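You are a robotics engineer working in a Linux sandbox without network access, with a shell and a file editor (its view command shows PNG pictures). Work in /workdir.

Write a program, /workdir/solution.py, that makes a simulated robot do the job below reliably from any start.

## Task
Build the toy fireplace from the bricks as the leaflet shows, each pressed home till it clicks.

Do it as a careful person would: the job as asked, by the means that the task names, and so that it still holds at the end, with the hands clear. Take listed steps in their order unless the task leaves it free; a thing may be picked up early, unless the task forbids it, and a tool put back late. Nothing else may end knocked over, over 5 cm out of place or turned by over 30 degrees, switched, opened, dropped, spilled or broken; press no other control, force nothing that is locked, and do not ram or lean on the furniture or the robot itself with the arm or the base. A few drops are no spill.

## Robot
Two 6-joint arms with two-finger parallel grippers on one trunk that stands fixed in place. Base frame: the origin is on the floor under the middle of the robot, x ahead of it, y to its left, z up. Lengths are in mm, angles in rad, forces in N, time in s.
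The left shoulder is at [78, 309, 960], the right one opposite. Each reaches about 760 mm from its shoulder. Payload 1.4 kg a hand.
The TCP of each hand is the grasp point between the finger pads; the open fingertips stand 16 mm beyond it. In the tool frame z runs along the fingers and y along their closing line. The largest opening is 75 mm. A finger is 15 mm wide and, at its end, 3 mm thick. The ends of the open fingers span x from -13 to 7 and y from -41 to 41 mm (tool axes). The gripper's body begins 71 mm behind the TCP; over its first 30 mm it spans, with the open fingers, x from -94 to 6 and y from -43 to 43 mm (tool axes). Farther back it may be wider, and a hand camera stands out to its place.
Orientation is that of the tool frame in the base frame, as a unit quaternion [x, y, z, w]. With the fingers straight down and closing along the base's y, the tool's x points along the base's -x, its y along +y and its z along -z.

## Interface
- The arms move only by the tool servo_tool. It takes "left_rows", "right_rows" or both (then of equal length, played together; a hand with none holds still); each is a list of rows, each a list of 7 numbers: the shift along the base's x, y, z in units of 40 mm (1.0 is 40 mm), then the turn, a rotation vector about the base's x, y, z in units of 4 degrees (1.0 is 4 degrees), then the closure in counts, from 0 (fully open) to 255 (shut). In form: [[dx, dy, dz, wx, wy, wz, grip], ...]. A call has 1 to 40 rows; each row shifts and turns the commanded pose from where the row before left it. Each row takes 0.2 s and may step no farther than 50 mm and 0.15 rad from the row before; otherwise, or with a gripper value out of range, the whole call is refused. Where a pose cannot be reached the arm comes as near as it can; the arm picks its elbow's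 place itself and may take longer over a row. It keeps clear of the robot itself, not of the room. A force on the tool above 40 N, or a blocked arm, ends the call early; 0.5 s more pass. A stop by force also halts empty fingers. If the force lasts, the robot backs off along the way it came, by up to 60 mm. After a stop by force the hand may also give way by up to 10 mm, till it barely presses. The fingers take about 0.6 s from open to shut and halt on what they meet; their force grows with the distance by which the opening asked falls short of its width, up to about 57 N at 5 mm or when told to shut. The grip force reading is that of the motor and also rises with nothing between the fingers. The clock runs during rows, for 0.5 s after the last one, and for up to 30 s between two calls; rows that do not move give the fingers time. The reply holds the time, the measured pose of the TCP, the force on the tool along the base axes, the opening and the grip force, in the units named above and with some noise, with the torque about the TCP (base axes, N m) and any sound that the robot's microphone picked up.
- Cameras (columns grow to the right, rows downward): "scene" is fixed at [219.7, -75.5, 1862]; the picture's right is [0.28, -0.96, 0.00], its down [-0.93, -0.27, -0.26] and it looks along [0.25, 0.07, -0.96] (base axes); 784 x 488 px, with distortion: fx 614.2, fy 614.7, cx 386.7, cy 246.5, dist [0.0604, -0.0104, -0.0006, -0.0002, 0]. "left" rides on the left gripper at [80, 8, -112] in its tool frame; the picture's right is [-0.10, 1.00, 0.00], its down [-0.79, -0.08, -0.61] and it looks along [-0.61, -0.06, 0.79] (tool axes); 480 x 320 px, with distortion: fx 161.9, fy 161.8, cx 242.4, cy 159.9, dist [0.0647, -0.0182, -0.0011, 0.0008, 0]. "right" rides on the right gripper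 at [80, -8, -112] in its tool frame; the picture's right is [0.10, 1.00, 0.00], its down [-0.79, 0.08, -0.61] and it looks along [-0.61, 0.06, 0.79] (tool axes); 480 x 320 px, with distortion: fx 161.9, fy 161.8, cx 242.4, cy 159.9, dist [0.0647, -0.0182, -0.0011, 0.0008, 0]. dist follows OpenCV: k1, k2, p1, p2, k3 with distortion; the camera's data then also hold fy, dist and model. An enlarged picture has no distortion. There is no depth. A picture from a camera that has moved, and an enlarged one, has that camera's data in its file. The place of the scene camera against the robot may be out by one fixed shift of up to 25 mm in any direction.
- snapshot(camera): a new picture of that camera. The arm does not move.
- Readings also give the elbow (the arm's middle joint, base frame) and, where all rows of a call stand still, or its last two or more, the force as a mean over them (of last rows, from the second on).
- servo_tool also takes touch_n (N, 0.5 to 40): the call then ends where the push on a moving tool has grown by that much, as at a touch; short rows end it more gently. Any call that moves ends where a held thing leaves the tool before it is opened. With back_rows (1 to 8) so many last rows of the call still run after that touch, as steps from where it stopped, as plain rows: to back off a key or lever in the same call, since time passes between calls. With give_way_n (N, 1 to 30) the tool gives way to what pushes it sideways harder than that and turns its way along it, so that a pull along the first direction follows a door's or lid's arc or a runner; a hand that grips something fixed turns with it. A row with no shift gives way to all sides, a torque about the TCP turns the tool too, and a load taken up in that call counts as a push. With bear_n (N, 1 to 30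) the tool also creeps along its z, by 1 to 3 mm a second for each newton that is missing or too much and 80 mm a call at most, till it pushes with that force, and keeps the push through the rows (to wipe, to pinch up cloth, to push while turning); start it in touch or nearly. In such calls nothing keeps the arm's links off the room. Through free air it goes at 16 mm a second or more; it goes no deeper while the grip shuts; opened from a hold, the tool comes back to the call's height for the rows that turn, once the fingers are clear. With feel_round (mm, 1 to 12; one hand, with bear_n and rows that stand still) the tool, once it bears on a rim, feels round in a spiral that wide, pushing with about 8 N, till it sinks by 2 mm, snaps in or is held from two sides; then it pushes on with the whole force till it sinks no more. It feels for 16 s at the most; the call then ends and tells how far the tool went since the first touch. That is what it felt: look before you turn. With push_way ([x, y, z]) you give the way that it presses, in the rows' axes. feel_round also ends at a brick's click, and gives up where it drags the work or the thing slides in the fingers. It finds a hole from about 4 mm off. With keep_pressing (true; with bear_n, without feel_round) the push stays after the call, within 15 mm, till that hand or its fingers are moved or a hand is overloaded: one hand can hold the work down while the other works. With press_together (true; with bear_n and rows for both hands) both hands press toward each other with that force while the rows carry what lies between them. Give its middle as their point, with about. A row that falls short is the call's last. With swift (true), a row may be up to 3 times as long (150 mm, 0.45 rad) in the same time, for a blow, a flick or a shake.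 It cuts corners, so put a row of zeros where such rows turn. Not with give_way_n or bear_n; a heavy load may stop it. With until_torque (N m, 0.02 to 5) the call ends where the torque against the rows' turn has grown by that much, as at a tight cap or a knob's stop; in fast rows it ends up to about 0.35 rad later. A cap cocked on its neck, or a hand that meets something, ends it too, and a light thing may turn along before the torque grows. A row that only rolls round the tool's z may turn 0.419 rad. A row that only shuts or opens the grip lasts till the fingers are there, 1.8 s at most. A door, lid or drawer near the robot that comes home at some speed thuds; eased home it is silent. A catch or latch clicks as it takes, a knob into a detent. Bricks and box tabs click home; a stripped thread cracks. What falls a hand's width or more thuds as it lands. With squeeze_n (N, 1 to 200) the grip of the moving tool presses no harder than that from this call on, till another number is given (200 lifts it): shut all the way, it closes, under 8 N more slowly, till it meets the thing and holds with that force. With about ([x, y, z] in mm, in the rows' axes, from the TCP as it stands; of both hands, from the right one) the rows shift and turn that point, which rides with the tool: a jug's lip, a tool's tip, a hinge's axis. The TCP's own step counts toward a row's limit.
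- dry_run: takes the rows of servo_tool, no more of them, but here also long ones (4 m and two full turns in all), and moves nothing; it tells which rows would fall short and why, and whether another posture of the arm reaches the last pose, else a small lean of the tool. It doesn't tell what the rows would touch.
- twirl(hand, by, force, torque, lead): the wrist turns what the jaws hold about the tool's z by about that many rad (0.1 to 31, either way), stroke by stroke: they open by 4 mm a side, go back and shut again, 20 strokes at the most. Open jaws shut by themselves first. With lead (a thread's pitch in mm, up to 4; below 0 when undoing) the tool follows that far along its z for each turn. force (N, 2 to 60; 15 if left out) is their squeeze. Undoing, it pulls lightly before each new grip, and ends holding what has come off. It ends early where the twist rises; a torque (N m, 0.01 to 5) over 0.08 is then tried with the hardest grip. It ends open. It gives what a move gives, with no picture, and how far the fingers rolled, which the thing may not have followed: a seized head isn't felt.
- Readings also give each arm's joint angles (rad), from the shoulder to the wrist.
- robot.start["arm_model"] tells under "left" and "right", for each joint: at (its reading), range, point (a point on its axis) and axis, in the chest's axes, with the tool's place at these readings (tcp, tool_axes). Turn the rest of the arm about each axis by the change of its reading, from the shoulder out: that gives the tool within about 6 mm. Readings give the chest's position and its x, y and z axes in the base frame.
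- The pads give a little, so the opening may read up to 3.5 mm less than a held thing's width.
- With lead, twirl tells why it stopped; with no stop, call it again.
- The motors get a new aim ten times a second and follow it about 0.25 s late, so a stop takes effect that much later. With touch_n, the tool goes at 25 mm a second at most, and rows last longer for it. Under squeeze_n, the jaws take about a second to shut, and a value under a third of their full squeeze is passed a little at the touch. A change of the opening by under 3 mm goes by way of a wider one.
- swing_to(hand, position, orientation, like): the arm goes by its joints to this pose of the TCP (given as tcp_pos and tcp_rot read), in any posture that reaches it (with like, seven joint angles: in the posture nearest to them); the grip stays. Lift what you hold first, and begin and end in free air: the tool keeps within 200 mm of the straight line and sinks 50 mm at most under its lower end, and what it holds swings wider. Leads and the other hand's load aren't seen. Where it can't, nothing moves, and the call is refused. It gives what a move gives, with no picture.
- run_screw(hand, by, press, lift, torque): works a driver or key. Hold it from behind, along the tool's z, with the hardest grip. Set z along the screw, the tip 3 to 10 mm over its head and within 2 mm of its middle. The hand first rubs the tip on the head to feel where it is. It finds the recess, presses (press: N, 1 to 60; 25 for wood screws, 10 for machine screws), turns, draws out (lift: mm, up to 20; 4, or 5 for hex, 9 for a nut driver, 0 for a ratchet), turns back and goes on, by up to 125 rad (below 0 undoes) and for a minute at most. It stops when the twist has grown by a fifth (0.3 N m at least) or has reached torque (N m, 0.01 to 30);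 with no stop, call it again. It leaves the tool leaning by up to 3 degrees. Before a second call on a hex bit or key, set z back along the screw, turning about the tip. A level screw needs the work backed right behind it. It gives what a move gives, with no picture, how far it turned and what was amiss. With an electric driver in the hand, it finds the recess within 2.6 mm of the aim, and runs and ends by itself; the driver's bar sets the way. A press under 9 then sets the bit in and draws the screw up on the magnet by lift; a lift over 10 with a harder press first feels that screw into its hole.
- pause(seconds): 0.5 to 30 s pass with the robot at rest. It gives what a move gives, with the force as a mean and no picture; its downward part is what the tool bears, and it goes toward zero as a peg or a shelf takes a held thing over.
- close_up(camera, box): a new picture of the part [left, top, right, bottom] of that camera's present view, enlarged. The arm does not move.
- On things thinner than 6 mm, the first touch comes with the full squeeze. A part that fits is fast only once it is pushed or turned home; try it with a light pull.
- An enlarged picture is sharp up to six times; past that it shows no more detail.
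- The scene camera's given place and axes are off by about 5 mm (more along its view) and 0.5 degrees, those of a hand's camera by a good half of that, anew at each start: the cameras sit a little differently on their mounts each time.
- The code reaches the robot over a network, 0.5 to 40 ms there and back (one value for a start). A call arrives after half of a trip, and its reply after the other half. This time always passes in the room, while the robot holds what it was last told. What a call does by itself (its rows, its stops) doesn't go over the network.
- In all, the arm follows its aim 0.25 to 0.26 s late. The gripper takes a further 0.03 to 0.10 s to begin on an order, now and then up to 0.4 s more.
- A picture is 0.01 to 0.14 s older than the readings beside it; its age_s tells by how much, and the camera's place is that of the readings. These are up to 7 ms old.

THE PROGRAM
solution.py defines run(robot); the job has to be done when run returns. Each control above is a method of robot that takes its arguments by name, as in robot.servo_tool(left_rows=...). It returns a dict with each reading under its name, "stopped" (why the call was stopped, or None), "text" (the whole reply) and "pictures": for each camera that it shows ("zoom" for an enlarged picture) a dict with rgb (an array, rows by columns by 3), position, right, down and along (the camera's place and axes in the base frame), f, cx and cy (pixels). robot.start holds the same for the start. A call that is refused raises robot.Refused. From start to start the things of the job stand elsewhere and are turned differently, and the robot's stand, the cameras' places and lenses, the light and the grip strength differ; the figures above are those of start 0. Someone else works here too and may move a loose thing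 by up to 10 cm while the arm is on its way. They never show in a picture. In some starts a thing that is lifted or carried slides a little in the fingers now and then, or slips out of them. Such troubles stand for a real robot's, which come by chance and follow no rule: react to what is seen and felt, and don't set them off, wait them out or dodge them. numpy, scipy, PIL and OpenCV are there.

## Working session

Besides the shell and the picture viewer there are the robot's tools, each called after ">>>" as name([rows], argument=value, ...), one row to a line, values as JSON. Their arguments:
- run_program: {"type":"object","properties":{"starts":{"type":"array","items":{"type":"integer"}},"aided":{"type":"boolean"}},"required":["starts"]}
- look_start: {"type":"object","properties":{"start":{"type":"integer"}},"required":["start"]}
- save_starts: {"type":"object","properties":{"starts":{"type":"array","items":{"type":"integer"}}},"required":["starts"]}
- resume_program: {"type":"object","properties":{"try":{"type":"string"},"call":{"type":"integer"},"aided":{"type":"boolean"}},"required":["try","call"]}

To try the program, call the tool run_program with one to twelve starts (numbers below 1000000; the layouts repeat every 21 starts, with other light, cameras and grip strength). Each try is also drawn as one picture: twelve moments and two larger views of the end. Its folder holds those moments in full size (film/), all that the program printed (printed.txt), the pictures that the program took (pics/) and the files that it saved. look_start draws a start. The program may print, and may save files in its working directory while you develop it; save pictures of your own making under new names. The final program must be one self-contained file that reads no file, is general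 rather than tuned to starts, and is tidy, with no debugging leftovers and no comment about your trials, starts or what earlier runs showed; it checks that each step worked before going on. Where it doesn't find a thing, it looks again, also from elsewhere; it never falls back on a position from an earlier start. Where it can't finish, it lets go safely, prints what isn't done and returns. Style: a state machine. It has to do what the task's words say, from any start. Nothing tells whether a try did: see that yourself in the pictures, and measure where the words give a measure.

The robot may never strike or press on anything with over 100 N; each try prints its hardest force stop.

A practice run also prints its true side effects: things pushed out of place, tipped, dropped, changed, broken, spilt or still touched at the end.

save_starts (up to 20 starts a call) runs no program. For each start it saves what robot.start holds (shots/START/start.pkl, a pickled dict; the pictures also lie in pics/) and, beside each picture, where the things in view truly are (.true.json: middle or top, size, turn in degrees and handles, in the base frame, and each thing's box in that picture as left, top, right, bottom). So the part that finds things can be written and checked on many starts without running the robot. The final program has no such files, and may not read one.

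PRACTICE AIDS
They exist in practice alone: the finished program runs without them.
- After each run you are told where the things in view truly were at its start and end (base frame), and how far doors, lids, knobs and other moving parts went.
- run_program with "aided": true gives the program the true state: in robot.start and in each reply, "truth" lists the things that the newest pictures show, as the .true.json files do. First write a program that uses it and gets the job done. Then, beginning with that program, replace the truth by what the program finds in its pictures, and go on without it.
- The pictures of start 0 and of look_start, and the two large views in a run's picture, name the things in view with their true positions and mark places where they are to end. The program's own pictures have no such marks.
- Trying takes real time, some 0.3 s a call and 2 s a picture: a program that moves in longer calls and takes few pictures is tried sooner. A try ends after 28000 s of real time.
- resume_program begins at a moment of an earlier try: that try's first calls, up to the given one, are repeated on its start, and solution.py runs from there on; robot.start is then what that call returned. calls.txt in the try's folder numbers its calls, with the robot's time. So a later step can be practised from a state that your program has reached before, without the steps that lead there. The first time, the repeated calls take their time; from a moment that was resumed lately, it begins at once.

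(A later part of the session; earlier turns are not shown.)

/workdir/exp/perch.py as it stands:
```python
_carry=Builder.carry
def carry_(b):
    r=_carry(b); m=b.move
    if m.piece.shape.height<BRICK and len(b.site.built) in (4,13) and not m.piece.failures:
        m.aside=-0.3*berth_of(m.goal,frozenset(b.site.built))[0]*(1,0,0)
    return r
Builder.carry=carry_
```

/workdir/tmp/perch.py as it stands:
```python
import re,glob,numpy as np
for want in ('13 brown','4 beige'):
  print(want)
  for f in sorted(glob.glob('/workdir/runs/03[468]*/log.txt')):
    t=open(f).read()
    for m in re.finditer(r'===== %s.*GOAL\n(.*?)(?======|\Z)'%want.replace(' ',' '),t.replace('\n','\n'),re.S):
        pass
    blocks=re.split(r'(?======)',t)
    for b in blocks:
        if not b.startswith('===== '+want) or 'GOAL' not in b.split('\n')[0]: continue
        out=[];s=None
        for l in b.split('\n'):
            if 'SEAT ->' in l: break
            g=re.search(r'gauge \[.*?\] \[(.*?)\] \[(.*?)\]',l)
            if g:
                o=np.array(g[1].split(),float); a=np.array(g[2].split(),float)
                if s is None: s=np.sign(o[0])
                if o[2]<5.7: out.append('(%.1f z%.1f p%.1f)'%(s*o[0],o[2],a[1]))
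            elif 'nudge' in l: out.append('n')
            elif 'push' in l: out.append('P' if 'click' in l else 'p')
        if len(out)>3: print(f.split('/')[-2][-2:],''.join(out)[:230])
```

>>> run_program(starts=[92,93,94,95,96,97,98,99,100,101,102,103])

```text
start 92: the program ran to its end; ended at 979 s after 648 calls; force stops 0; side effects: none; picture: runs/039_start92/film.png
truly, at the start (base frame, mm): green base plate middle [391.0, -15.0, 745.0], turned -90.0 degrees; black one-by-four brick middle [363.0, 436.0, 752.0], turned 23.0 degrees; black one-by-four brick middle [397.0, -333.0, 752.0], turned 27.0 degrees; orange two-by-two sloped brick middle [295.0, -110.0, 752.0], turned -78.0 degrees; beige two-by-three building plate middle [485.0, 27.0, 745.0], turned 25.0 degrees; beige two-by-three building plate middle [486.0, -153.0, 745.0], turned -83.0 degrees; red two-by-two brick middle [348.0, 254.0, 752.0], turned 29.0 degrees; red two-by-two brick middle [519.0, 261.0, 752.0], turned 8.0 degrees; red two-by-two brick middle [565.0, 341.0, 752.0], turned 68.0 degrees; red two-by-two brick middle [234.0, -114.0, 752.0], turned 107.0 degrees; white two-by-six arch brick middle [360.0, -251.0, 752.0], turned 152.0 degrees; white one-by-two brick middle [507.0, -387.0, 752.0], turned -102.0 degrees; white one-by-two brick middle [499.0, 130.0, 752.0], turned 159.0 degrees; brown two-by-four building plate middle [412.0, 136.0, 745.0], turned -68.0 degrees; brown two-by-four building plate middle [249.0, 159.0, 745.0], turned -48.0 degrees; grey two-by-two sloped brick middle [244.0, -294.0, 752.0], turned -84.0 degrees
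truly, at the end (base frame, mm): green base plate middle [369.0, -27.0, 745.0], turned -89.0 degrees; black one-by-four brick middle [329.0, -27.0, 758.0], turned -89.0 degrees; black one-by-four brick middle [329.0, -27.0, 777.0], turned 91.0 degrees; orange two-by-two sloped brick middle [353.0, -27.0, 758.0], turned 1.0 degrees; beige two-by-three building plate middle [384.0, -2.0, 752.0], turned -89.0 degrees; beige two-by-three building plate middle [385.0, -50.0, 752.0], turned -89.0 degrees; red two-by-two brick middle [352.0, 21.0, 758.0], turned 91.0 degrees; red two-by-two brick middle [354.0, -75.0, 758.0], turned 1.0 degrees; red two-by-two brick middle [354.0, -75.0, 777.0], turned 1.0 degrees; red two-by-two brick middle [352.0, 21.0, 777.0], turned -179.0 degrees; white two-by-six arch brick middle [353.0, -27.0, 796.0], turned -89.0 degrees; white one-by-two brick middle [354.0, -83.0, 797.0], turned -179.0 degrees; white one-by-two brick middle [352.0, 29.0, 797.0], turned 1.0 degrees; brown two-by-four building plate middle [354.0, -59.0, 809.0], turned -89.0 degrees; brown two-by-four building plate middle [353.0, 5.0, 809.0], turned -89.0 degrees; grey two-by-two sloped brick middle [353.0, -43.0, 822.0], turned -89.0 degrees
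built 19 latched 19 finished True calls 648 real 1549

start 93: the program ran to its end; ended at 1285 s after 841 calls; force stops 0; side effects: none; picture: runs/039_start93/film.png
truly, at the start (base frame, mm): green base plate middle [548.0, -183.0, 745.0], turned -108.0 degrees; black one-by-four brick middle [440.0, 319.0, 752.0], turned -100.0 degrees; black one-by-four brick middle [628.0, -434.0, 752.0], turned -87.0 degrees; orange two-by-two sloped brick middle [565.0, -526.0, 752.0], turned 4.0 degrees; beige two-by-three building plate middle [405.0, 181.0, 745.0], turned -153.0 degrees; beige two-by-three building plate middle [484.0, -49.0, 745.0], turned -171.0 degrees; red two-by-two brick middle [626.0, -52.0, 752.0], turned 4.0 degrees; red two-by-two brick middle [604.0, 219.0, 752.0], turned -132.0 degrees; red two-by-two brick middle [424.0, 97.0, 752.0], turned 111.0 degrees; red two-by-two brick middle [493.0, -487.0, 752.0], turned -115.0 degrees; white two-by-six arch brick middle [472.0, -348.0, 752.0], turned 54.0 degrees; white one-by-two brick middle [650.0, -124.0, 752.0], turned -50.0 degrees; white one-by-two brick middle [573.0, -29.0, 752.0], turned -140.0 degrees; brown two-by-four building plate middle [498.0, 31.0, 745.0], turned -55.0 degrees; brown two-by-four building plate middle [684.0, 94.0, 745.0], turned -143.0 degrees; grey two-by-two sloped brick middle [583.0, -334.0, 752.0], turned 83.0 degrees
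truly, at the end (base frame, mm): green base plate middle [514.0, -189.0, 745.0], turned -107.0 degrees; black one-by-four brick middle [475.0, -177.0, 758.0], turned 73.0 degrees; black one-by-four brick middle [476.0, -177.0, 777.0], turned 73.0 degrees; orange two-by-two sloped brick middle [498.0, -184.0, 758.0], turned -17.0 degrees; beige two-by-three building plate middle [536.0, -171.0, 752.0], turned -107.0 degrees; beige two-by-three building plate middle [522.0, -217.0, 752.0], turned 73.0 degrees; red two-by-two brick middle [513.0, -138.0, 777.0], turned 73.0 degrees; red two-by-two brick middle [484.0, -230.0, 777.0], turned -107.0 degrees; red two-by-two brick middle [513.0, -138.0, 758.0], turned 163.0 degrees; red two-by-two brick middle [484.0, -230.0, 758.0], turned 163.0 degrees; white two-by-six arch brick middle [498.0, -184.0, 797.0], turned 73.0 degrees; white one-by-two brick middle [515.0, -131.0, 797.0], turned -18.0 degrees; white one-by-two brick middle [481.0, -237.0, 797.0], turned 163.0 degrees; brown two-by-four building plate middle [488.0, -215.0, 809.0], turned 73.0 degrees; brown two-by-four building plate middle [508.0, -153.0, 809.0], turned 73.0 degrees; grey two-by-two sloped brick middle [503.0, -169.0, 822.0], turned 73.0 degrees
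built 19 latched 19 finished True calls 841 real 1952

start 94: the program ran to its end; ended at 1238 s after 793 calls; force stops 0; side effects: none; picture: runs/039_start94/film.png
truly, at the start (base frame, mm): green base plate middle [552.0, -141.0, 745.0], turned 98.0 degrees; black one-by-four brick middle [622.0, 60.0, 752.0], turned 134.0 degrees; black one-by-four brick middle [412.0, -514.0, 752.0], turned -135.0 degrees; orange two-by-two sloped brick middle [447.0, -263.0, 752.0], turned -129.0 degrees; beige two-by-three building plate middle [459.0, 279.0, 745.0], turned 39.0 degrees; beige two-by-three building plate middle [673.0, -99.0, 745.0], turned 113.0 degrees; red two-by-two brick middle [478.0, 44.0, 752.0], turned -175.0 degrees; red two-by-two brick middle [377.0, 43.0, 752.0], turned 29.0 degrees; red two-by-two brick middle [460.0, 109.0, 752.0], turned 131.0 degrees; red two-by-two brick middle [627.0, -307.0, 752.0], turned 78.0 degrees; white two-by-six arch brick middle [521.0, -421.0, 752.0], turned 87.0 degrees; white one-by-two brick middle [478.0, -316.0, 752.0], turned 173.0 degrees; white one-by-two brick middle [393.0, 374.0, 752.0], turned -178.0 degrees; brown two-by-four building plate middle [574.0, 177.0, 745.0], turned 95.0 degrees; brown two-by-four building plate middle [551.0, 32.0, 745.0], turned 96.0 degrees; grey two-by-two sloped brick middle [487.0, -512.0, 752.0], turned -132.0 degrees
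truly, at the end (base frame, mm): green base plate middle [499.0, -145.0, 745.0], turned 98.0 degrees; black one-by-four brick middle [538.0, -139.0, 777.0], turned -82.0 degrees; black one-by-four brick middle [538.0, -139.0, 758.0], turned -82.0 degrees; orange two-by-two sloped brick middle [514.0, -142.0, 758.0], turned -172.0 degrees; beige two-by-three building plate middle [486.0, -171.0, 752.0], turned -82.0 degrees; beige two-by-three building plate middle [479.0, -123.0, 752.0], turned -82.0 degrees; red two-by-two brick middle [521.0, -190.0, 758.0], turned -172.0 degrees; red two-by-two brick middle [508.0, -95.0, 758.0], turned 98.0 degrees; red two-by-two brick middle [508.0, -95.0, 777.0], turned -82.0 degrees; red two-by-two brick middle [521.0, -190.0, 777.0], turned -172.0 degrees; white two-by-six arch brick middle [514.0, -142.0, 796.0], turned 98.0 degrees; white one-by-two brick middle [506.0, -87.0, 796.0], turned -172.0 degrees; white one-by-two brick middle [522.0, -198.0, 796.0], turned 8.0 degrees; brown two-by-four building plate middle [510.0, -111.0, 809.0], turned -82.0 degrees; brown two-by-four building plate middle [519.0, -174.0, 809.0], turned -82.0 degrees; grey two-by-two sloped brick middle [517.0, -158.0, 822.0], turned -82.0 degrees
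built 19 latched 19 finished True calls 793 real 1807

start 95: the program ran to its end; ended at 1020 s after 666 calls; force stops 0; side effects: none; picture: runs/039_start95/film.png
truly, at the start (base frame, mm): green base plate middle [473.0, -53.0, 745.0], turned 159.0 degrees; black one-by-four brick middle [425.0, -177.0, 752.0], turned 178.0 degrees; black one-by-four brick middle [333.0, -158.0, 752.0], turned 120.0 degrees; orange two-by-two sloped brick middle [558.0, -277.0, 752.0], turned 3.0 degrees; beige two-by-three building plate middle [521.0, -177.0, 745.0], turned -17.0 degrees; beige two-by-three building plate middle [352.0, -534.0, 745.0], turned 130.0 degrees; red two-by-two brick middle [336.0, -47.0, 752.0], turned 38.0 degrees; red two-by-two brick middle [415.0, 143.0, 752.0], turned -49.0 degrees; red two-by-two brick middle [512.0, 114.0, 752.0], turned -138.0 degrees; red two-by-two brick middle [457.0, -333.0, 752.0], turned -156.0 degrees; white two-by-six arch brick middle [481.0, -458.0, 752.0], turned -132.0 degrees; white one-by-two brick middle [549.0, -337.0, 752.0], turned 23.0 degrees; white one-by-two brick middle [521.0, 187.0, 752.0], turned -1.0 degrees; brown two-by-four building plate middle [548.0, 298.0, 745.0], turned 121.0 degrees; brown two-by-four building plate middle [379.0, -296.0, 745.0], turned 176.0 degrees; grey two-by-two sloped brick middle [618.0, -344.0, 752.0], turned 23.0 degrees
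truly, at the end (base frame, mm): green base plate middle [438.0, -19.0, 745.0], turned 144.0 degrees; black one-by-four brick middle [414.0, -51.0, 758.0], turned -36.0 degrees; black one-by-four brick middle [414.0, -52.0, 777.0], turned -36.0 degrees; orange two-by-two sloped brick middle [428.0, -32.0, 758.0], turned 54.0 degrees; beige two-by-three building plate middle [428.0, 8.0, 752.0], turned 144.0 degrees; beige two-by-three building plate middle [467.0, -20.0, 752.0], turned -36.0 degrees; red two-by-two brick middle [467.0, -60.0, 758.0], turned 54.0 degrees; red two-by-two brick middle [389.0, -4.0, 758.0], turned 54.0 degrees; red two-by-two brick middle [389.0, -4.0, 777.0], turned -126.0 degrees; red two-by-two brick middle [467.0, -60.0, 777.0], turned -126.0 degrees; white two-by-six arch brick middle [428.0, -32.0, 796.0], turned -36.0 degrees; white one-by-two brick middle [474.0, -65.0, 796.0], turned 54.0 degrees; white one-by-two brick middle [383.0, 1.0, 797.0], turned -126.0 degrees; brown two-by-four building plate middle [402.0, -13.0, 809.0], turned 144.0 degrees; brown two-by-four building plate middle [454.0, -51.0, 809.0], turned 144.0 degrees; grey two-by-two sloped brick middle [415.0, -23.0, 822.0], turned 144.0 degrees
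built 19 latched 19 finished True calls 666 real 1551

start 96: the program ran to its end; ended at 1199 s after 768 calls; force stops 0; side effects: none; picture: runs/039_start96/film.png
truly, at the start (base frame, mm): green base plate middle [547.0, -202.0, 745.0], turned -91.0 degrees; black one-by-four brick middle [532.0, 239.0, 752.0], turned 14.0 degrees; black one-by-four brick middle [395.0, -424.0, 752.0], turned -28.0 degrees; orange two-by-two sloped brick middle [483.0, -591.0, 752.0], turned 168.0 degrees; beige two-by-three building plate middle [704.0, 220.0, 745.0], turned -5.0 degrees; beige two-by-three building plate middle [449.0, -256.0, 745.0], turned 174.0 degrees; red two-by-two brick middle [381.0, 33.0, 752.0], turned 59.0 degrees; red two-by-two brick middle [535.0, -23.0, 752.0], turned -31.0 degrees; red two-by-two brick middle [527.0, -87.0, 752.0], turned -2.0 degrees; red two-by-two brick middle [567.0, -342.0, 752.0], turned 125.0 degrees; white two-by-six arch brick middle [678.0, -237.0, 752.0], turned -146.0 degrees; white one-by-two brick middle [368.0, -542.0, 752.0], turned -79.0 degrees; white one-by-two brick middle [731.0, 43.0, 752.0], turned 163.0 degrees; brown two-by-four building plate middle [494.0, 51.0, 745.0], turned 118.0 degrees; brown two-by-four building plate middle [386.0, -184.0, 745.0], turned -107.0 degrees; grey two-by-two sloped brick middle [641.0, -363.0, 752.0], turned -155.0 degrees
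truly, at the end (base frame, mm): green base plate middle [514.0, -205.0, 745.0], turned -88.0 degrees; black one-by-four brick middle [554.0, -203.0, 777.0], turned -88.0 degrees; black one-by-four brick middle [554.0, -203.0, 758.0], turned -88.0 degrees; orange two-by-two sloped brick middle [530.0, -204.0, 758.0], turned -178.0 degrees; beige two-by-three building plate middle [497.0, -181.0, 752.0], turned 92.0 degrees; beige two-by-three building plate middle [499.0, -229.0, 752.0], turned 92.0 degrees; red two-by-two brick middle [528.0, -156.0, 758.0], turned -178.0 degrees; red two-by-two brick middle [532.0, -252.0, 777.0], turned -178.0 degrees; red two-by-two brick middle [532.0, -252.0, 758.0], turned 2.0 degrees; red two-by-two brick middle [528.0, -156.0, 777.0], turned -88.0 degrees; white two-by-six arch brick middle [530.0, -204.0, 796.0], turned 92.0 degrees; white one-by-two brick middle [527.0, -148.0, 797.0], turned -178.0 degrees; white one-by-two brick middle [532.0, -260.0, 796.0], turned 2.0 degrees; brown two-by-four building plate middle [531.0, -236.0, 809.0], turned 92.0 degrees; brown two-by-four building plate middle [528.0, -172.0, 809.0], turned 92.0 degrees; grey two-by-two sloped brick middle [530.0, -220.0, 822.0], turned -88.0 degrees
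built 19 latched 19 finished True calls 768 real 1768

start 97: the program ran to its end; ended at 1188 s after 728 calls; force stops 0; side effects: none; picture: runs/039_start97/film.png
truly, at the start (base frame, mm): green base plate middle [486.0, -8.0, 745.0], turned 125.0 degrees; black one-by-four brick middle [411.0, 336.0, 752.0], turned -4.0 degrees; black one-by-four brick middle [524.0, -385.0, 752.0], turned 5.0 degrees; orange two-by-two sloped brick middle [363.0, -54.0, 752.0], turned -141.0 degrees; beige two-by-three building plate middle [678.0, -13.0, 745.0], turned 92.0 degrees; beige two-by-three building plate middle [485.0, -327.0, 745.0], turned -92.0 degrees; red two-by-two brick middle [675.0, 310.0, 752.0], turned -172.0 degrees; red two-by-two brick middle [646.0, 99.0, 752.0], turned -164.0 degrees; red two-by-two brick middle [432.0, 157.0, 752.0], turned 100.0 degrees; red two-by-two brick middle [616.0, -86.0, 752.0], turned -162.0 degrees; white two-by-six arch brick middle [502.0, -189.0, 752.0], turned -87.0 degrees; white one-by-two brick middle [600.0, -318.0, 752.0], turned 98.0 degrees; white one-by-two brick middle [557.0, 121.0, 752.0], turned -179.0 degrees; brown two-by-four building plate middle [550.0, 346.0, 745.0], turned 107.0 degrees; brown two-by-four building plate middle [565.0, 210.0, 745.0], turned -46.0 degrees; grey two-by-two sloped brick middle [693.0, -275.0, 752.0], turned -86.0 degrees
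truly, at the end (base frame, mm): green base plate middle [451.0, 0.0, 745.0], turned 128.0 degrees; black one-by-four brick middle [419.0, -24.0, 777.0], turned -52.0 degrees; black one-by-four brick middle [419.0, -24.0, 758.0], turned 128.0 degrees; orange two-by-two sloped brick middle [438.0, -9.0, 758.0], turned 38.0 degrees; beige two-by-three building plate middle [478.0, -9.0, 752.0], turned -52.0 degrees; beige two-by-three building plate middle [449.0, 29.0, 752.0], turned -52.0 degrees; red two-by-two brick middle [468.0, -47.0, 777.0], turned 128.0 degrees; red two-by-two brick middle [409.0, 28.0, 777.0], turned -142.0 degrees; red two-by-two brick middle [468.0, -47.0, 758.0], turned 38.0 degrees; red two-by-two brick middle [409.0, 28.0, 758.0], turned 38.0 degrees; white two-by-six arch brick middle [438.0, -9.0, 796.0], turned 128.0 degrees; white one-by-two brick middle [473.0, -53.0, 796.0], turned 38.0 degrees; white one-by-two brick middle [404.0, 35.0, 796.0], turned 38.0 degrees; brown two-by-four building plate middle [419.0, 16.0, 809.0], turned 128.0 degrees; brown two-by-four building plate middle [458.0, -34.0, 809.0], turned -52.0 degrees; grey two-by-two sloped brick middle [429.0, 3.0, 822.0], turned 128.0 degrees
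built 19 latched 19 finished True calls 728 real 1760

start 98: the program ran to its end; ended at 994 s after 642 calls; force stops 0; side effects: none; picture: runs/039_start98/film.png
truly, at the start (base frame, mm): green base plate middle [489.0, -51.0, 745.0], turned -96.0 degrees; black one-by-four brick middle [601.0, 87.0, 752.0], turned -166.0 degrees; black one-by-four brick middle [603.0, -194.0, 752.0], turned -23.0 degrees; orange two-by-two sloped brick middle [444.0, -195.0, 752.0], turned 41.0 degrees; beige two-by-three building plate middle [366.0, -247.0, 745.0], turned 143.0 degrees; beige two-by-three building plate middle [346.0, -509.0, 745.0], turned 18.0 degrees; red two-by-two brick middle [410.0, 150.0, 752.0], turned -68.0 degrees; red two-by-two brick middle [378.0, 32.0, 752.0], turned 118.0 degrees; red two-by-two brick middle [486.0, 98.0, 752.0], turned 170.0 degrees; red two-by-two brick middle [554.0, -566.0, 752.0], turned -105.0 degrees; white two-by-six arch brick middle [465.0, -429.0, 752.0], turned -115.0 degrees; white one-by-two brick middle [589.0, -499.0, 752.0], turned 97.0 degrees; white one-by-two brick middle [340.0, 224.0, 752.0], turned -170.0 degrees; brown two-by-four building plate middle [363.0, -129.0, 745.0], turned -39.0 degrees; brown two-by-four building plate middle [466.0, 183.0, 745.0], turned -85.0 degrees; grey two-by-two sloped brick middle [434.0, -286.0, 752.0], turned 145.0 degrees
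truly, at the end (base frame, mm): green base plate middle [458.0, -65.0, 745.0], turned -82.0 degrees; black one-by-four brick middle [419.0, -71.0, 777.0], turned 98.0 degrees; black one-by-four brick middle [419.0, -71.0, 758.0], turned 98.0 degrees; orange two-by-two sloped brick middle [443.0, -67.0, 758.0], turned 8.0 degrees; beige two-by-three building plate middle [471.0, -39.0, 752.0], turned 98.0 degrees; beige two-by-three building plate middle [478.0, -87.0, 752.0], turned -82.0 degrees; red two-by-two brick middle [436.0, -20.0, 777.0], turned 8.0 degrees; red two-by-two brick middle [449.0, -115.0, 758.0], turned 98.0 degrees; red two-by-two brick middle [436.0, -20.0, 758.0], turned -82.0 degrees; red two-by-two brick middle [449.0, -115.0, 777.0], turned 8.0 degrees; white two-by-six arch brick middle [443.0, -67.0, 797.0], turned 98.0 degrees; white one-by-two brick middle [435.0, -12.0, 797.0], turned -172.0 degrees; white one-by-two brick middle [451.0, -123.0, 797.0], turned 8.0 degrees; brown two-by-four building plate middle [447.0, -99.0, 809.0], turned -82.0 degrees; brown two-by-four building plate middle [438.0, -36.0, 809.0], turned -82.0 degrees; grey two-by-two sloped brick middle [445.0, -83.0, 822.0], turned -82.0 degrees
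built 19 latched 19 finished True calls 642 real 1547

start 99: the program ran to its end; ended at 1254 s after 796 calls; force stops 0; side effects: none; picture: runs/039_start99/film.png
truly, at the start (base frame, mm): green base plate middle [592.0, -96.0, 745.0], turned -174.0 degrees; black one-by-four brick middle [367.0, -181.0, 752.0], turned 100.0 degrees; black one-by-four brick middle [533.0, -300.0, 752.0], turned -56.0 degrees; orange two-by-two sloped brick middle [390.0, -536.0, 752.0], turned -106.0 degrees; beige two-by-three building plate middle [416.0, 65.0, 745.0], turned -59.0 degrees; beige two-by-three building plate middle [554.0, -379.0, 745.0], turned 18.0 degrees; red two-by-two brick middle [493.0, 23.0, 752.0], turned -21.0 degrees; red two-by-two brick middle [466.0, 274.0, 752.0], turned -119.0 degrees; red two-by-two brick middle [589.0, 267.0, 752.0], turned -72.0 degrees; red two-by-two brick middle [574.0, -206.0, 752.0], turned -113.0 degrees; white two-by-six arch brick middle [409.0, -277.0, 752.0], turned 143.0 degrees; white one-by-two brick middle [543.0, -532.0, 752.0], turned 19.0 degrees; white one-by-two brick middle [481.0, 333.0, 752.0], turned 145.0 degrees; brown two-by-four building plate middle [615.0, 339.0, 745.0], turned 116.0 degrees; brown two-by-four building plate middle [639.0, 108.0, 745.0], turned -141.0 degrees; grey two-by-two sloped brick middle [650.0, -281.0, 752.0], turned -159.0 degrees
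truly, at the end (base frame, mm): green base plate middle [488.0, -129.0, 745.0], turned -174.0 degrees; black one-by-four brick middle [492.0, -168.0, 777.0], turned -174.0 degrees; black one-by-four brick middle [492.0, -169.0, 758.0], turned 6.0 degrees; orange two-by-two sloped brick middle [490.0, -145.0, 758.0], turned 96.0 degrees; beige two-by-three building plate middle [510.0, -110.0, 752.0], turned 6.0 degrees; beige two-by-three building plate middle [462.0, -115.0, 752.0], turned -174.0 degrees; red two-by-two brick middle [442.0, -150.0, 758.0], turned -84.0 degrees; red two-by-two brick middle [537.0, -140.0, 777.0], turned -84.0 degrees; red two-by-two brick middle [442.0, -150.0, 777.0], turned 6.0 degrees; red two-by-two brick middle [537.0, -140.0, 758.0], turned 6.0 degrees; white two-by-six arch brick middle [490.0, -145.0, 797.0], turned -174.0 degrees; white one-by-two brick middle [545.0, -139.0, 797.0], turned 96.0 degrees; white one-by-two brick middle [434.0, -151.0, 797.0], turned 96.0 degrees; brown two-by-four building plate middle [521.0, -142.0, 809.0], turned 6.0 degrees; brown two-by-four building plate middle [458.0, -148.0, 809.0], turned 6.0 degrees; grey two-by-two sloped brick middle [506.0, -143.0, 822.0], turned 6.0 degrees
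built 19 latched 19 finished True calls 796 real 1841

start 100: the program ran to its end; ended at 1367 s after 844 calls; force stops 0; side effects: none; picture: runs/039_start100/film.png
truly, at the start (base frame, mm): green base plate middle [664.0, -100.0, 745.0], turned 77.0 degrees; black one-by-four brick middle [483.0, -26.0, 752.0], turned -138.0 degrees; black one-by-four brick middle [539.0, -283.0, 752.0], turned 5.0 degrees; orange two-by-two sloped brick middle [663.0, -259.0, 752.0], turned -76.0 degrees; beige two-by-three building plate middle [430.0, 387.0, 745.0], turned -54.0 degrees; beige two-by-three building plate middle [455.0, -236.0, 745.0], turned 122.0 degrees; red two-by-two brick middle [621.0, 68.0, 752.0], turned -171.0 degrees; red two-by-two brick middle [600.0, 205.0, 752.0], turned 156.0 degrees; red two-by-two brick middle [627.0, 275.0, 752.0], turned -110.0 degrees; red two-by-two brick middle [724.0, -401.0, 752.0], turned 136.0 degrees; white two-by-six arch brick middle [449.0, -117.0, 752.0], turned 24.0 degrees; white one-by-two brick middle [470.0, -381.0, 752.0], turned 122.0 degrees; white one-by-two brick middle [450.0, 238.0, 752.0], turned 42.0 degrees; brown two-by-four building plate middle [528.0, 291.0, 745.0], turned 167.0 degrees; brown two-by-four building plate middle [503.0, 86.0, 745.0], turned -80.0 degrees; grey two-by-two sloped brick middle [533.0, -498.0, 752.0], turned 130.0 degrees
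truly, at the end (base frame, mm): green base plate middle [475.0, -153.0, 745.0], turned 74.0 degrees; black one-by-four brick middle [437.0, -142.0, 777.0], turned -106.0 degrees; black one-by-four brick middle [437.0, -142.0, 758.0], turned 74.0 degrees; orange two-by-two sloped brick middle [460.0, -149.0, 758.0], turned -16.0 degrees; beige two-by-three building plate middle [497.0, -134.0, 752.0], turned -106.0 degrees; beige two-by-three building plate middle [484.0, -181.0, 752.0], turned 74.0 degrees; red two-by-two brick middle [473.0, -103.0, 777.0], turned -16.0 degrees; red two-by-two brick middle [447.0, -195.0, 758.0], turned 74.0 degrees; red two-by-two brick middle [473.0, -103.0, 758.0], turned 164.0 degrees; red two-by-two brick middle [447.0, -195.0, 777.0], turned 74.0 degrees; white two-by-six arch brick middle [460.0, -149.0, 797.0], turned 74.0 degrees; white one-by-two brick middle [445.0, -203.0, 796.0], turned 164.0 degrees; white one-by-two brick middle [475.0, -95.0, 797.0], turned 164.0 degrees; brown two-by-four building plate middle [469.0, -118.0, 809.0], turned 74.0 degrees; brown two-by-four building plate middle [451.0, -180.0, 809.0], turned -106.0 degrees; grey two-by-two sloped brick middle [464.0, -133.0, 822.0], turned 74.0 degrees
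built 19 latched 19 finished True calls 844 real 1981

start 101: the program ran to its end; ended at 1176 s after 752 calls; force stops 0; side effects: none; picture: runs/039_start101/film.png
truly, at the start (base frame, mm): green base plate middle [531.0, -120.0, 745.0], turned -89.0 degrees; black one-by-four brick middle [607.0, 83.0, 752.0], turned 88.0 degrees; black one-by-four brick middle [411.0, -502.0, 752.0], turned -81.0 degrees; orange two-by-two sloped brick middle [461.0, -319.0, 752.0], turned 139.0 degrees; beige two-by-three building plate middle [392.0, 70.0, 745.0], turned -95.0 degrees; beige two-by-three building plate middle [371.0, -419.0, 745.0], turned 155.0 degrees; red two-by-two brick middle [452.0, 227.0, 752.0], turned 135.0 degrees; red two-by-two brick middle [603.0, -3.0, 752.0], turned 28.0 degrees; red two-by-two brick middle [421.0, -89.0, 752.0], turned -10.0 degrees; red two-by-two brick middle [639.0, -181.0, 752.0], turned -70.0 degrees; white two-by-six arch brick middle [637.0, -295.0, 752.0], turned 161.0 degrees; white one-by-two brick middle [615.0, -453.0, 752.0], turned 167.0 degrees; white one-by-two brick middle [448.0, -35.0, 752.0], turned -162.0 degrees; brown two-by-four building plate middle [609.0, 315.0, 745.0], turned -96.0 degrees; brown two-by-four building plate middle [510.0, 100.0, 745.0], turned -146.0 degrees; grey two-by-two sloped brick middle [459.0, -545.0, 752.0], turned -178.0 degrees
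truly, at the end (base frame, mm): green base plate middle [500.0, -175.0, 745.0], turned -91.0 degrees; black one-by-four brick middle [541.0, -176.0, 777.0], turned -91.0 degrees; black one-by-four brick middle [540.0, -176.0, 758.0], turned -91.0 degrees; orange two-by-two sloped brick middle [516.0, -176.0, 758.0], turned 179.0 degrees; beige two-by-three building plate middle [485.0, -151.0, 752.0], turned -91.0 degrees; beige two-by-three building plate middle [484.0, -199.0, 752.0], turned -91.0 degrees; red two-by-two brick middle [516.0, -224.0, 758.0], turned -1.0 degrees; red two-by-two brick middle [516.0, -224.0, 777.0], turned -91.0 degrees; red two-by-two brick middle [517.0, -128.0, 758.0], turned 89.0 degrees; red two-by-two brick middle [517.0, -128.0, 777.0], turned -91.0 degrees; white two-by-six arch brick middle [516.0, -176.0, 797.0], turned 89.0 degrees; white one-by-two brick middle [516.0, -232.0, 797.0], turned 179.0 degrees; white one-by-two brick middle [517.0, -120.0, 797.0], turned -1.0 degrees; brown two-by-four building plate middle [516.0, -208.0, 809.0], turned -91.0 degrees; brown two-by-four building plate middle [517.0, -144.0, 809.0], turned -91.0 degrees; grey two-by-two sloped brick middle [516.0, -192.0, 822.0], turned -91.0 degrees
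built 19 latched 19 finished True calls 752 real 1733

start 102: the program ran to its end; ended at 1016 s after 687 calls; force stops 0; side effects: none; picture: runs/039_start102/film.png
truly, at the start (base frame, mm): green base plate middle [396.0, 24.0, 745.0], turned 168.0 degrees; black one-by-four brick middle [555.0, 98.0, 752.0], turned -146.0 degrees; black one-by-four brick middle [660.0, -296.0, 752.0], turned -53.0 degrees; orange two-by-two sloped brick middle [434.0, -222.0, 752.0], turned -8.0 degrees; beige two-by-three building plate middle [562.0, 297.0, 745.0], turned -149.0 degrees; beige two-by-three building plate middle [376.0, -232.0, 745.0], turned 86.0 degrees; red two-by-two brick middle [510.0, 193.0, 752.0], turned -166.0 degrees; red two-by-two brick middle [585.0, 161.0, 752.0], turned 96.0 degrees; red two-by-two brick middle [343.0, 250.0, 752.0], turned -125.0 degrees; red two-by-two brick middle [477.0, -125.0, 752.0], turned -40.0 degrees; white two-by-six arch brick middle [367.0, -394.0, 752.0], turned 155.0 degrees; white one-by-two brick middle [540.0, -104.0, 752.0], turned -27.0 degrees; white one-by-two brick middle [414.0, 343.0, 752.0], turned -47.0 degrees; brown two-by-four building plate middle [594.0, 381.0, 745.0], turned -107.0 degrees; brown two-by-four building plate middle [356.0, 160.0, 745.0], turned -55.0 degrees; grey two-by-two sloped brick middle [398.0, -95.0, 752.0], turned 133.0 degrees
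truly, at the end (base frame, mm): green base plate middle [387.0, 30.0, 745.0], turned 163.0 degrees; black one-by-four brick middle [398.0, 68.0, 758.0], turned 163.0 degrees; black one-by-four brick middle [398.0, 68.0, 777.0], turned 163.0 degrees; orange two-by-two sloped brick middle [392.0, 45.0, 758.0], turned -107.0 degrees; beige two-by-three building plate middle [405.0, 7.0, 752.0], turned 163.0 degrees; beige two-by-three building plate middle [359.0, 21.0, 752.0], turned 163.0 degrees; red two-by-two brick middle [346.0, 59.0, 758.0], turned 163.0 degrees; red two-by-two brick middle [437.0, 31.0, 777.0], turned -107.0 degrees; red two-by-two brick middle [437.0, 31.0, 758.0], turned 73.0 degrees; red two-by-two brick middle [346.0, 59.0, 777.0], turned 163.0 degrees; white two-by-six arch brick middle [391.0, 45.0, 796.0], turned 163.0 degrees; white one-by-two brick middle [338.0, 61.0, 797.0], turned -107.0 degrees; white one-by-two brick middle [445.0, 29.0, 797.0], turned -107.0 degrees; brown two-by-four building plate middle [422.0, 36.0, 809.0], turned -17.0 degrees; brown two-by-four building plate middle [361.0, 54.0, 809.0], turned -17.0 degrees; grey two-by-two sloped brick middle [376.0, 50.0, 822.0], turned 163.0 degrees
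built 19 latched 19 finished True calls 687 real 1590

start 103: the program ran to its end; ended at 1534 s after 923 calls; force stops 0; side effects: none; picture: runs/039_start103/film.png
truly, at the start (base frame, mm): green base plate middle [472.0, 76.0, 745.0], turned 42.0 degrees; black one-by-four brick middle [671.0, 154.0, 752.0], turned -140.0 degrees; black one-by-four brick middle [500.0, -82.0, 752.0], turned -77.0 degrees; orange two-by-two sloped brick middle [401.0, -151.0, 752.0], turned 77.0 degrees; beige two-by-three building plate middle [750.0, 368.0, 745.0], turned 138.0 degrees; beige two-by-three building plate middle [568.0, -417.0, 745.0], turned -16.0 degrees; red two-by-two brick middle [506.0, 476.0, 752.0], turned 72.0 degrees; red two-by-two brick middle [633.0, 265.0, 752.0], turned 53.0 degrees; red two-by-two brick middle [639.0, 70.0, 752.0], turned -8.0 degrees; red two-by-two brick middle [561.0, -337.0, 752.0], turned 75.0 degrees; white two-by-six arch brick middle [581.0, -158.0, 752.0], turned -53.0 degrees; white one-by-two brick middle [427.0, -470.0, 752.0], turned -166.0 degrees; white one-by-two brick middle [549.0, 266.0, 752.0], turned -30.0 degrees; brown two-by-four building plate middle [534.0, 338.0, 745.0], turned -3.0 degrees; brown two-by-four building plate middle [464.0, 237.0, 745.0], turned -169.0 degrees; grey two-by-two sloped brick middle [411.0, -256.0, 752.0], turned -172.0 degrees
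truly, at the end (base frame, mm): green base plate middle [470.0, 72.0, 745.0], turned 42.0 degrees; black one-by-four brick middle [496.0, 42.0, 758.0], turned 42.0 degrees; black one-by-four brick middle [496.0, 42.0, 777.0], turned -138.0 degrees; orange two-by-two sloped brick middle [480.0, 60.0, 758.0], turned 132.0 degrees; beige two-by-three building plate middle [441.0, 67.0, 752.0], turned 42.0 degrees; beige two-by-three building plate middle [477.0, 100.0, 752.0], turned -138.0 degrees; red two-by-two brick middle [516.0, 92.0, 777.0], turned 132.0 degrees; red two-by-two brick middle [445.0, 28.0, 777.0], turned -48.0 degrees; red two-by-two brick middle [516.0, 92.0, 758.0], turned -48.0 degrees; red two-by-two brick middle [445.0, 28.0, 758.0], turned -48.0 degrees; white two-by-six arch brick middle [480.0, 60.0, 797.0], turned 42.0 degrees; white one-by-two brick middle [439.0, 22.0, 797.0], turned -48.0 degrees; white one-by-two brick middle [522.0, 97.0, 797.0], turned -48.0 degrees; brown two-by-four building plate middle [457.0, 38.0, 809.0], turned -138.0 degrees; brown two-by-four building plate middle [504.0, 81.0, 809.0], turned 42.0 degrees; grey two-by-two sloped brick middle [492.0, 70.0, 822.0], turned 42.0 degrees
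built 19 latched 19 finished True calls 923 real 2239
```

```bash
cd /workdir; cp -r src src039; ./py st.py 039 | grep -v "fireplace is built"; grep -c PERCHED runs/039_*/log.txt | tr '\n' ' '; sed -i 's/03\[468\]/039/; s/elif .nudge. in l/elif "PERCH" in l: out.append("^")\n            elif "nudge" in l/' tmp/perch.py; ./py tmp/perch.py
```

```text
039_start100 bei~: whi~: gre~:D red~:K bla:nnnP bla:nnP ora~: ora:P bei:|P bei~: bei:nnnnn|nP red~: red:nnP red~: red:P red~: red:P red~: red:nP whi:P whi:P whi~: whi:P bro~: bro:nP bro~: bro:nP gre:nP gre~: gre:pOr|P yel:nP yel~: yel:npOnP gre:P
039_start101 gre~:D bla:nnP bla~: bla:P ora:P bei:n|P bei:|nP red:P red~: red:pnpnnnpnnP red:nP red~: red:nP whi:nnnP whi~: whi:P whi~: whi:P bro~: bro:P bro~: bro:P gre:nP gre:nP yel:nP gre:P yel~: yel:pnnP
039_start102 bla:P bla~: bla:nP ora~: ora:nP bei:|P bei:n|nP red:nP red:OpR red:nP red:nP whi:nP whi:nnP whi:P bro:P bro:nP gre:nP gre~: gre:npRO|P gre:P yel:nP yel:n
039_start103 red~: bla~:K! bla~:K! bla~:K bla~: bei~:K bla:P bla:P ora:nnnP bei:n!|!|! bei~: bei:|P bei~: bei:|P red:nP red:P red:P red~: red:P whi:P whi~: whi:P whi:P bro:P bro:npnpnnpnpnpnpnpnpnpnnpnpnpnp! bro:P gre~: gre:P gre~: gre:pR yel:nn gre~: gre:nP yel:pnnn
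      110 !! RAKE: the black 1x4 brick is not where it was
      120 !! RAKE: the black 1x4 brick is not where it was
      267 !! CHECK: the beige 2x3 plate is not seen at its place
      272 !! PRESS: the beige 2x3 plate is not seen at its place
      276 !! PRESS: the beige 2x3 plate is not seen at its place
      700 !! SEAT: the brown 2x4 plate does not go onto its studs
039_start92 bla:nnP bla:nP ora:nnnpR gre~: bei:|P bei:|P red:P red:OpR red:PO red:nnP whi:OpR whi:nP whi~: whi:P bro:P bro:P gre:pR gre:pOr|n gre:nP yel:P yel:P
039_start93 gre~:D whi~: bro~:K bla~: bla:nP bla~: bla:nP ora~: ora:pR bei:|P bei~: bei:|nP red:npR red:P red~: red:pR red~: red:P whi~: whi:P whi:P whi~: whi:P bro~: bro:P bro~: bro:P gre:OpR gre:npOr|n yel~: yel:nnP yel~: yel:nnP gre:npnnP
039_start94 gre~: gre~:D bei~: bla:P bla~: bla:P ora:nP bei~: bei:|P bei~: bei:|P red:P red:nP red~: red:P red~: red:P whi:P whi:nnnnP whi~: whi:P bro~: bro:nP bro~: bro:nP gre:nP gre:pOr| gre:P yel:P yel~: yel:P
039_start95 gre~:D bla:P bla:nP ora~: ora:P bei:! bei:|nP bei:|nP red:P red:P red:P red:nnnP whi:nP whi:P whi:P bro:nnP bro:nP gre:nP gre~: gre:P yel:P gre:P yel:n
      199 !! PICK: the beige 2x3 plate is not where it was
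039_start96 bei~: gre~:D whi~:K bla:P bla~: bla:P ora:P bei:|P bei~: bei:n|nP red:pnP yel~: red:nnP red:P red:P whi:nP whi~: whi:P whi~: whi:nP bro:nnnP bro~: bro:nP gre:P gre~:! gre~:K gre~: gre:pOr| yel:nOn gre:pnP yel:nOP
      620 !! PICK: the grey sloped brick is not where it was
039_start97 gre~:D bei~:K bei~: bla:P bla:P ora:nP bei:|P bei~: bei:|P red:P red~: red:P red~: red:P red~: red:nP whi:nP whi:P whi~: whi:P bro:nP bro:P gre:nOpR gre~: gre:nnpR yel:nnP gre:P yel:nnP
039_start98 gre~:D bla:P bla:P ora:pOR bei:n|P bei:|nP red:nnnP red:nP red:npnP red:P whi~: whi:P whi:P whi~: whi:P bro:P bro:nP gre:P gre:pR yel:P yel:nP gre:nP
039_start99 gre~: gre~:D bla:P bla:P ora:P bei:|P bei:nnn|P red:npnnpnP red:P red~: red:P red~: red:nnpnpnpnP whi:pR whi:nnP whi:P bro~: bro:npR bro~: bro:nnnnnpP gre~: gre:nP gre~: gre:pR yel~: yel:P gre:nP yel~: yel:P
runs/039_start100/log.txt:1 runs/039_start101/log.txt:0 runs/039_start102/log.txt:0 runs/039_start103/log.txt:0 runs/039_start92/log.txt:0 runs/039_start93/log.txt:0 runs/039_start94/log.txt:1 runs/039_start95/log.txt:0 runs/039_start96/log.txt:0 runs/039_start97/log.txt:0 runs/039_start98/log.txt:0 runs/039_start99/log.txt:0 13 brown
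00 n(-0.2 z4.4 p1.2)^(0.4 z3.0 p-0.1)P
02 (-0.2 z4.2 p-0.2)(-0.1 z4.0 p-0.4)n(0.0 z3.3 p0.2)P
03 (-0.6 z5.3 p0.1)n(-0.6 z5.2 p0.2)p(-0.2 z4.2 p1.1)n(-0.5 z4.8 p0.5)p(-0.4 z4.1 p1.2)n(-1.0 z4.9 p0.4)n(-1.1 z5.1 p0.2)p(-0.8 z4.2 p1.2)n(-1.0 z5.0 p0.3)p(-0.8 z4.3 p1.1)(-0.7 z5.5 p-0.1)n(-0.8 z5.4 p-0.1)p(-0.4 z4.2 p1.1)n(-0.4 z5
94 (-1.5 z5.2 p0.9)n(-0.8 z4.5 p1.4)^(0.1 z3.2 p0.1)P
95 (-0.3 z4.2 p0.2)n(-0.2 z3.1 p0.2)P
96 (-0.2 z3.9 p-0.0)n(0.1 z2.9 p-0.2)P
98 (0.1 z3.9 p-0.1)n(-0.4 z3.0 p0.2)P
99 nnnn(5.1 z4.5 p-0.7)n(2.0 z4.4 p-0.4)p(2.2 z3.9 p0.6)(-0.1 z3.2 p-0.2)P
4 beige
00 nnn(1.7 z3.9 p-0.5)n(1.2 z4.2 p-0.1)n(1.3 z4.2 p-0.0)
02 (-0.3 z5.4 p0.1)(-0.4 z5.5 p-0.0)(-0.3 z4.3 p0.1)n(0.1 z3.1 p0.3)
99 n(2.8 z4.0 p0.4)n(2.2 z4.1 p-0.2)n(0.0 z3.1 p-0.4)
```

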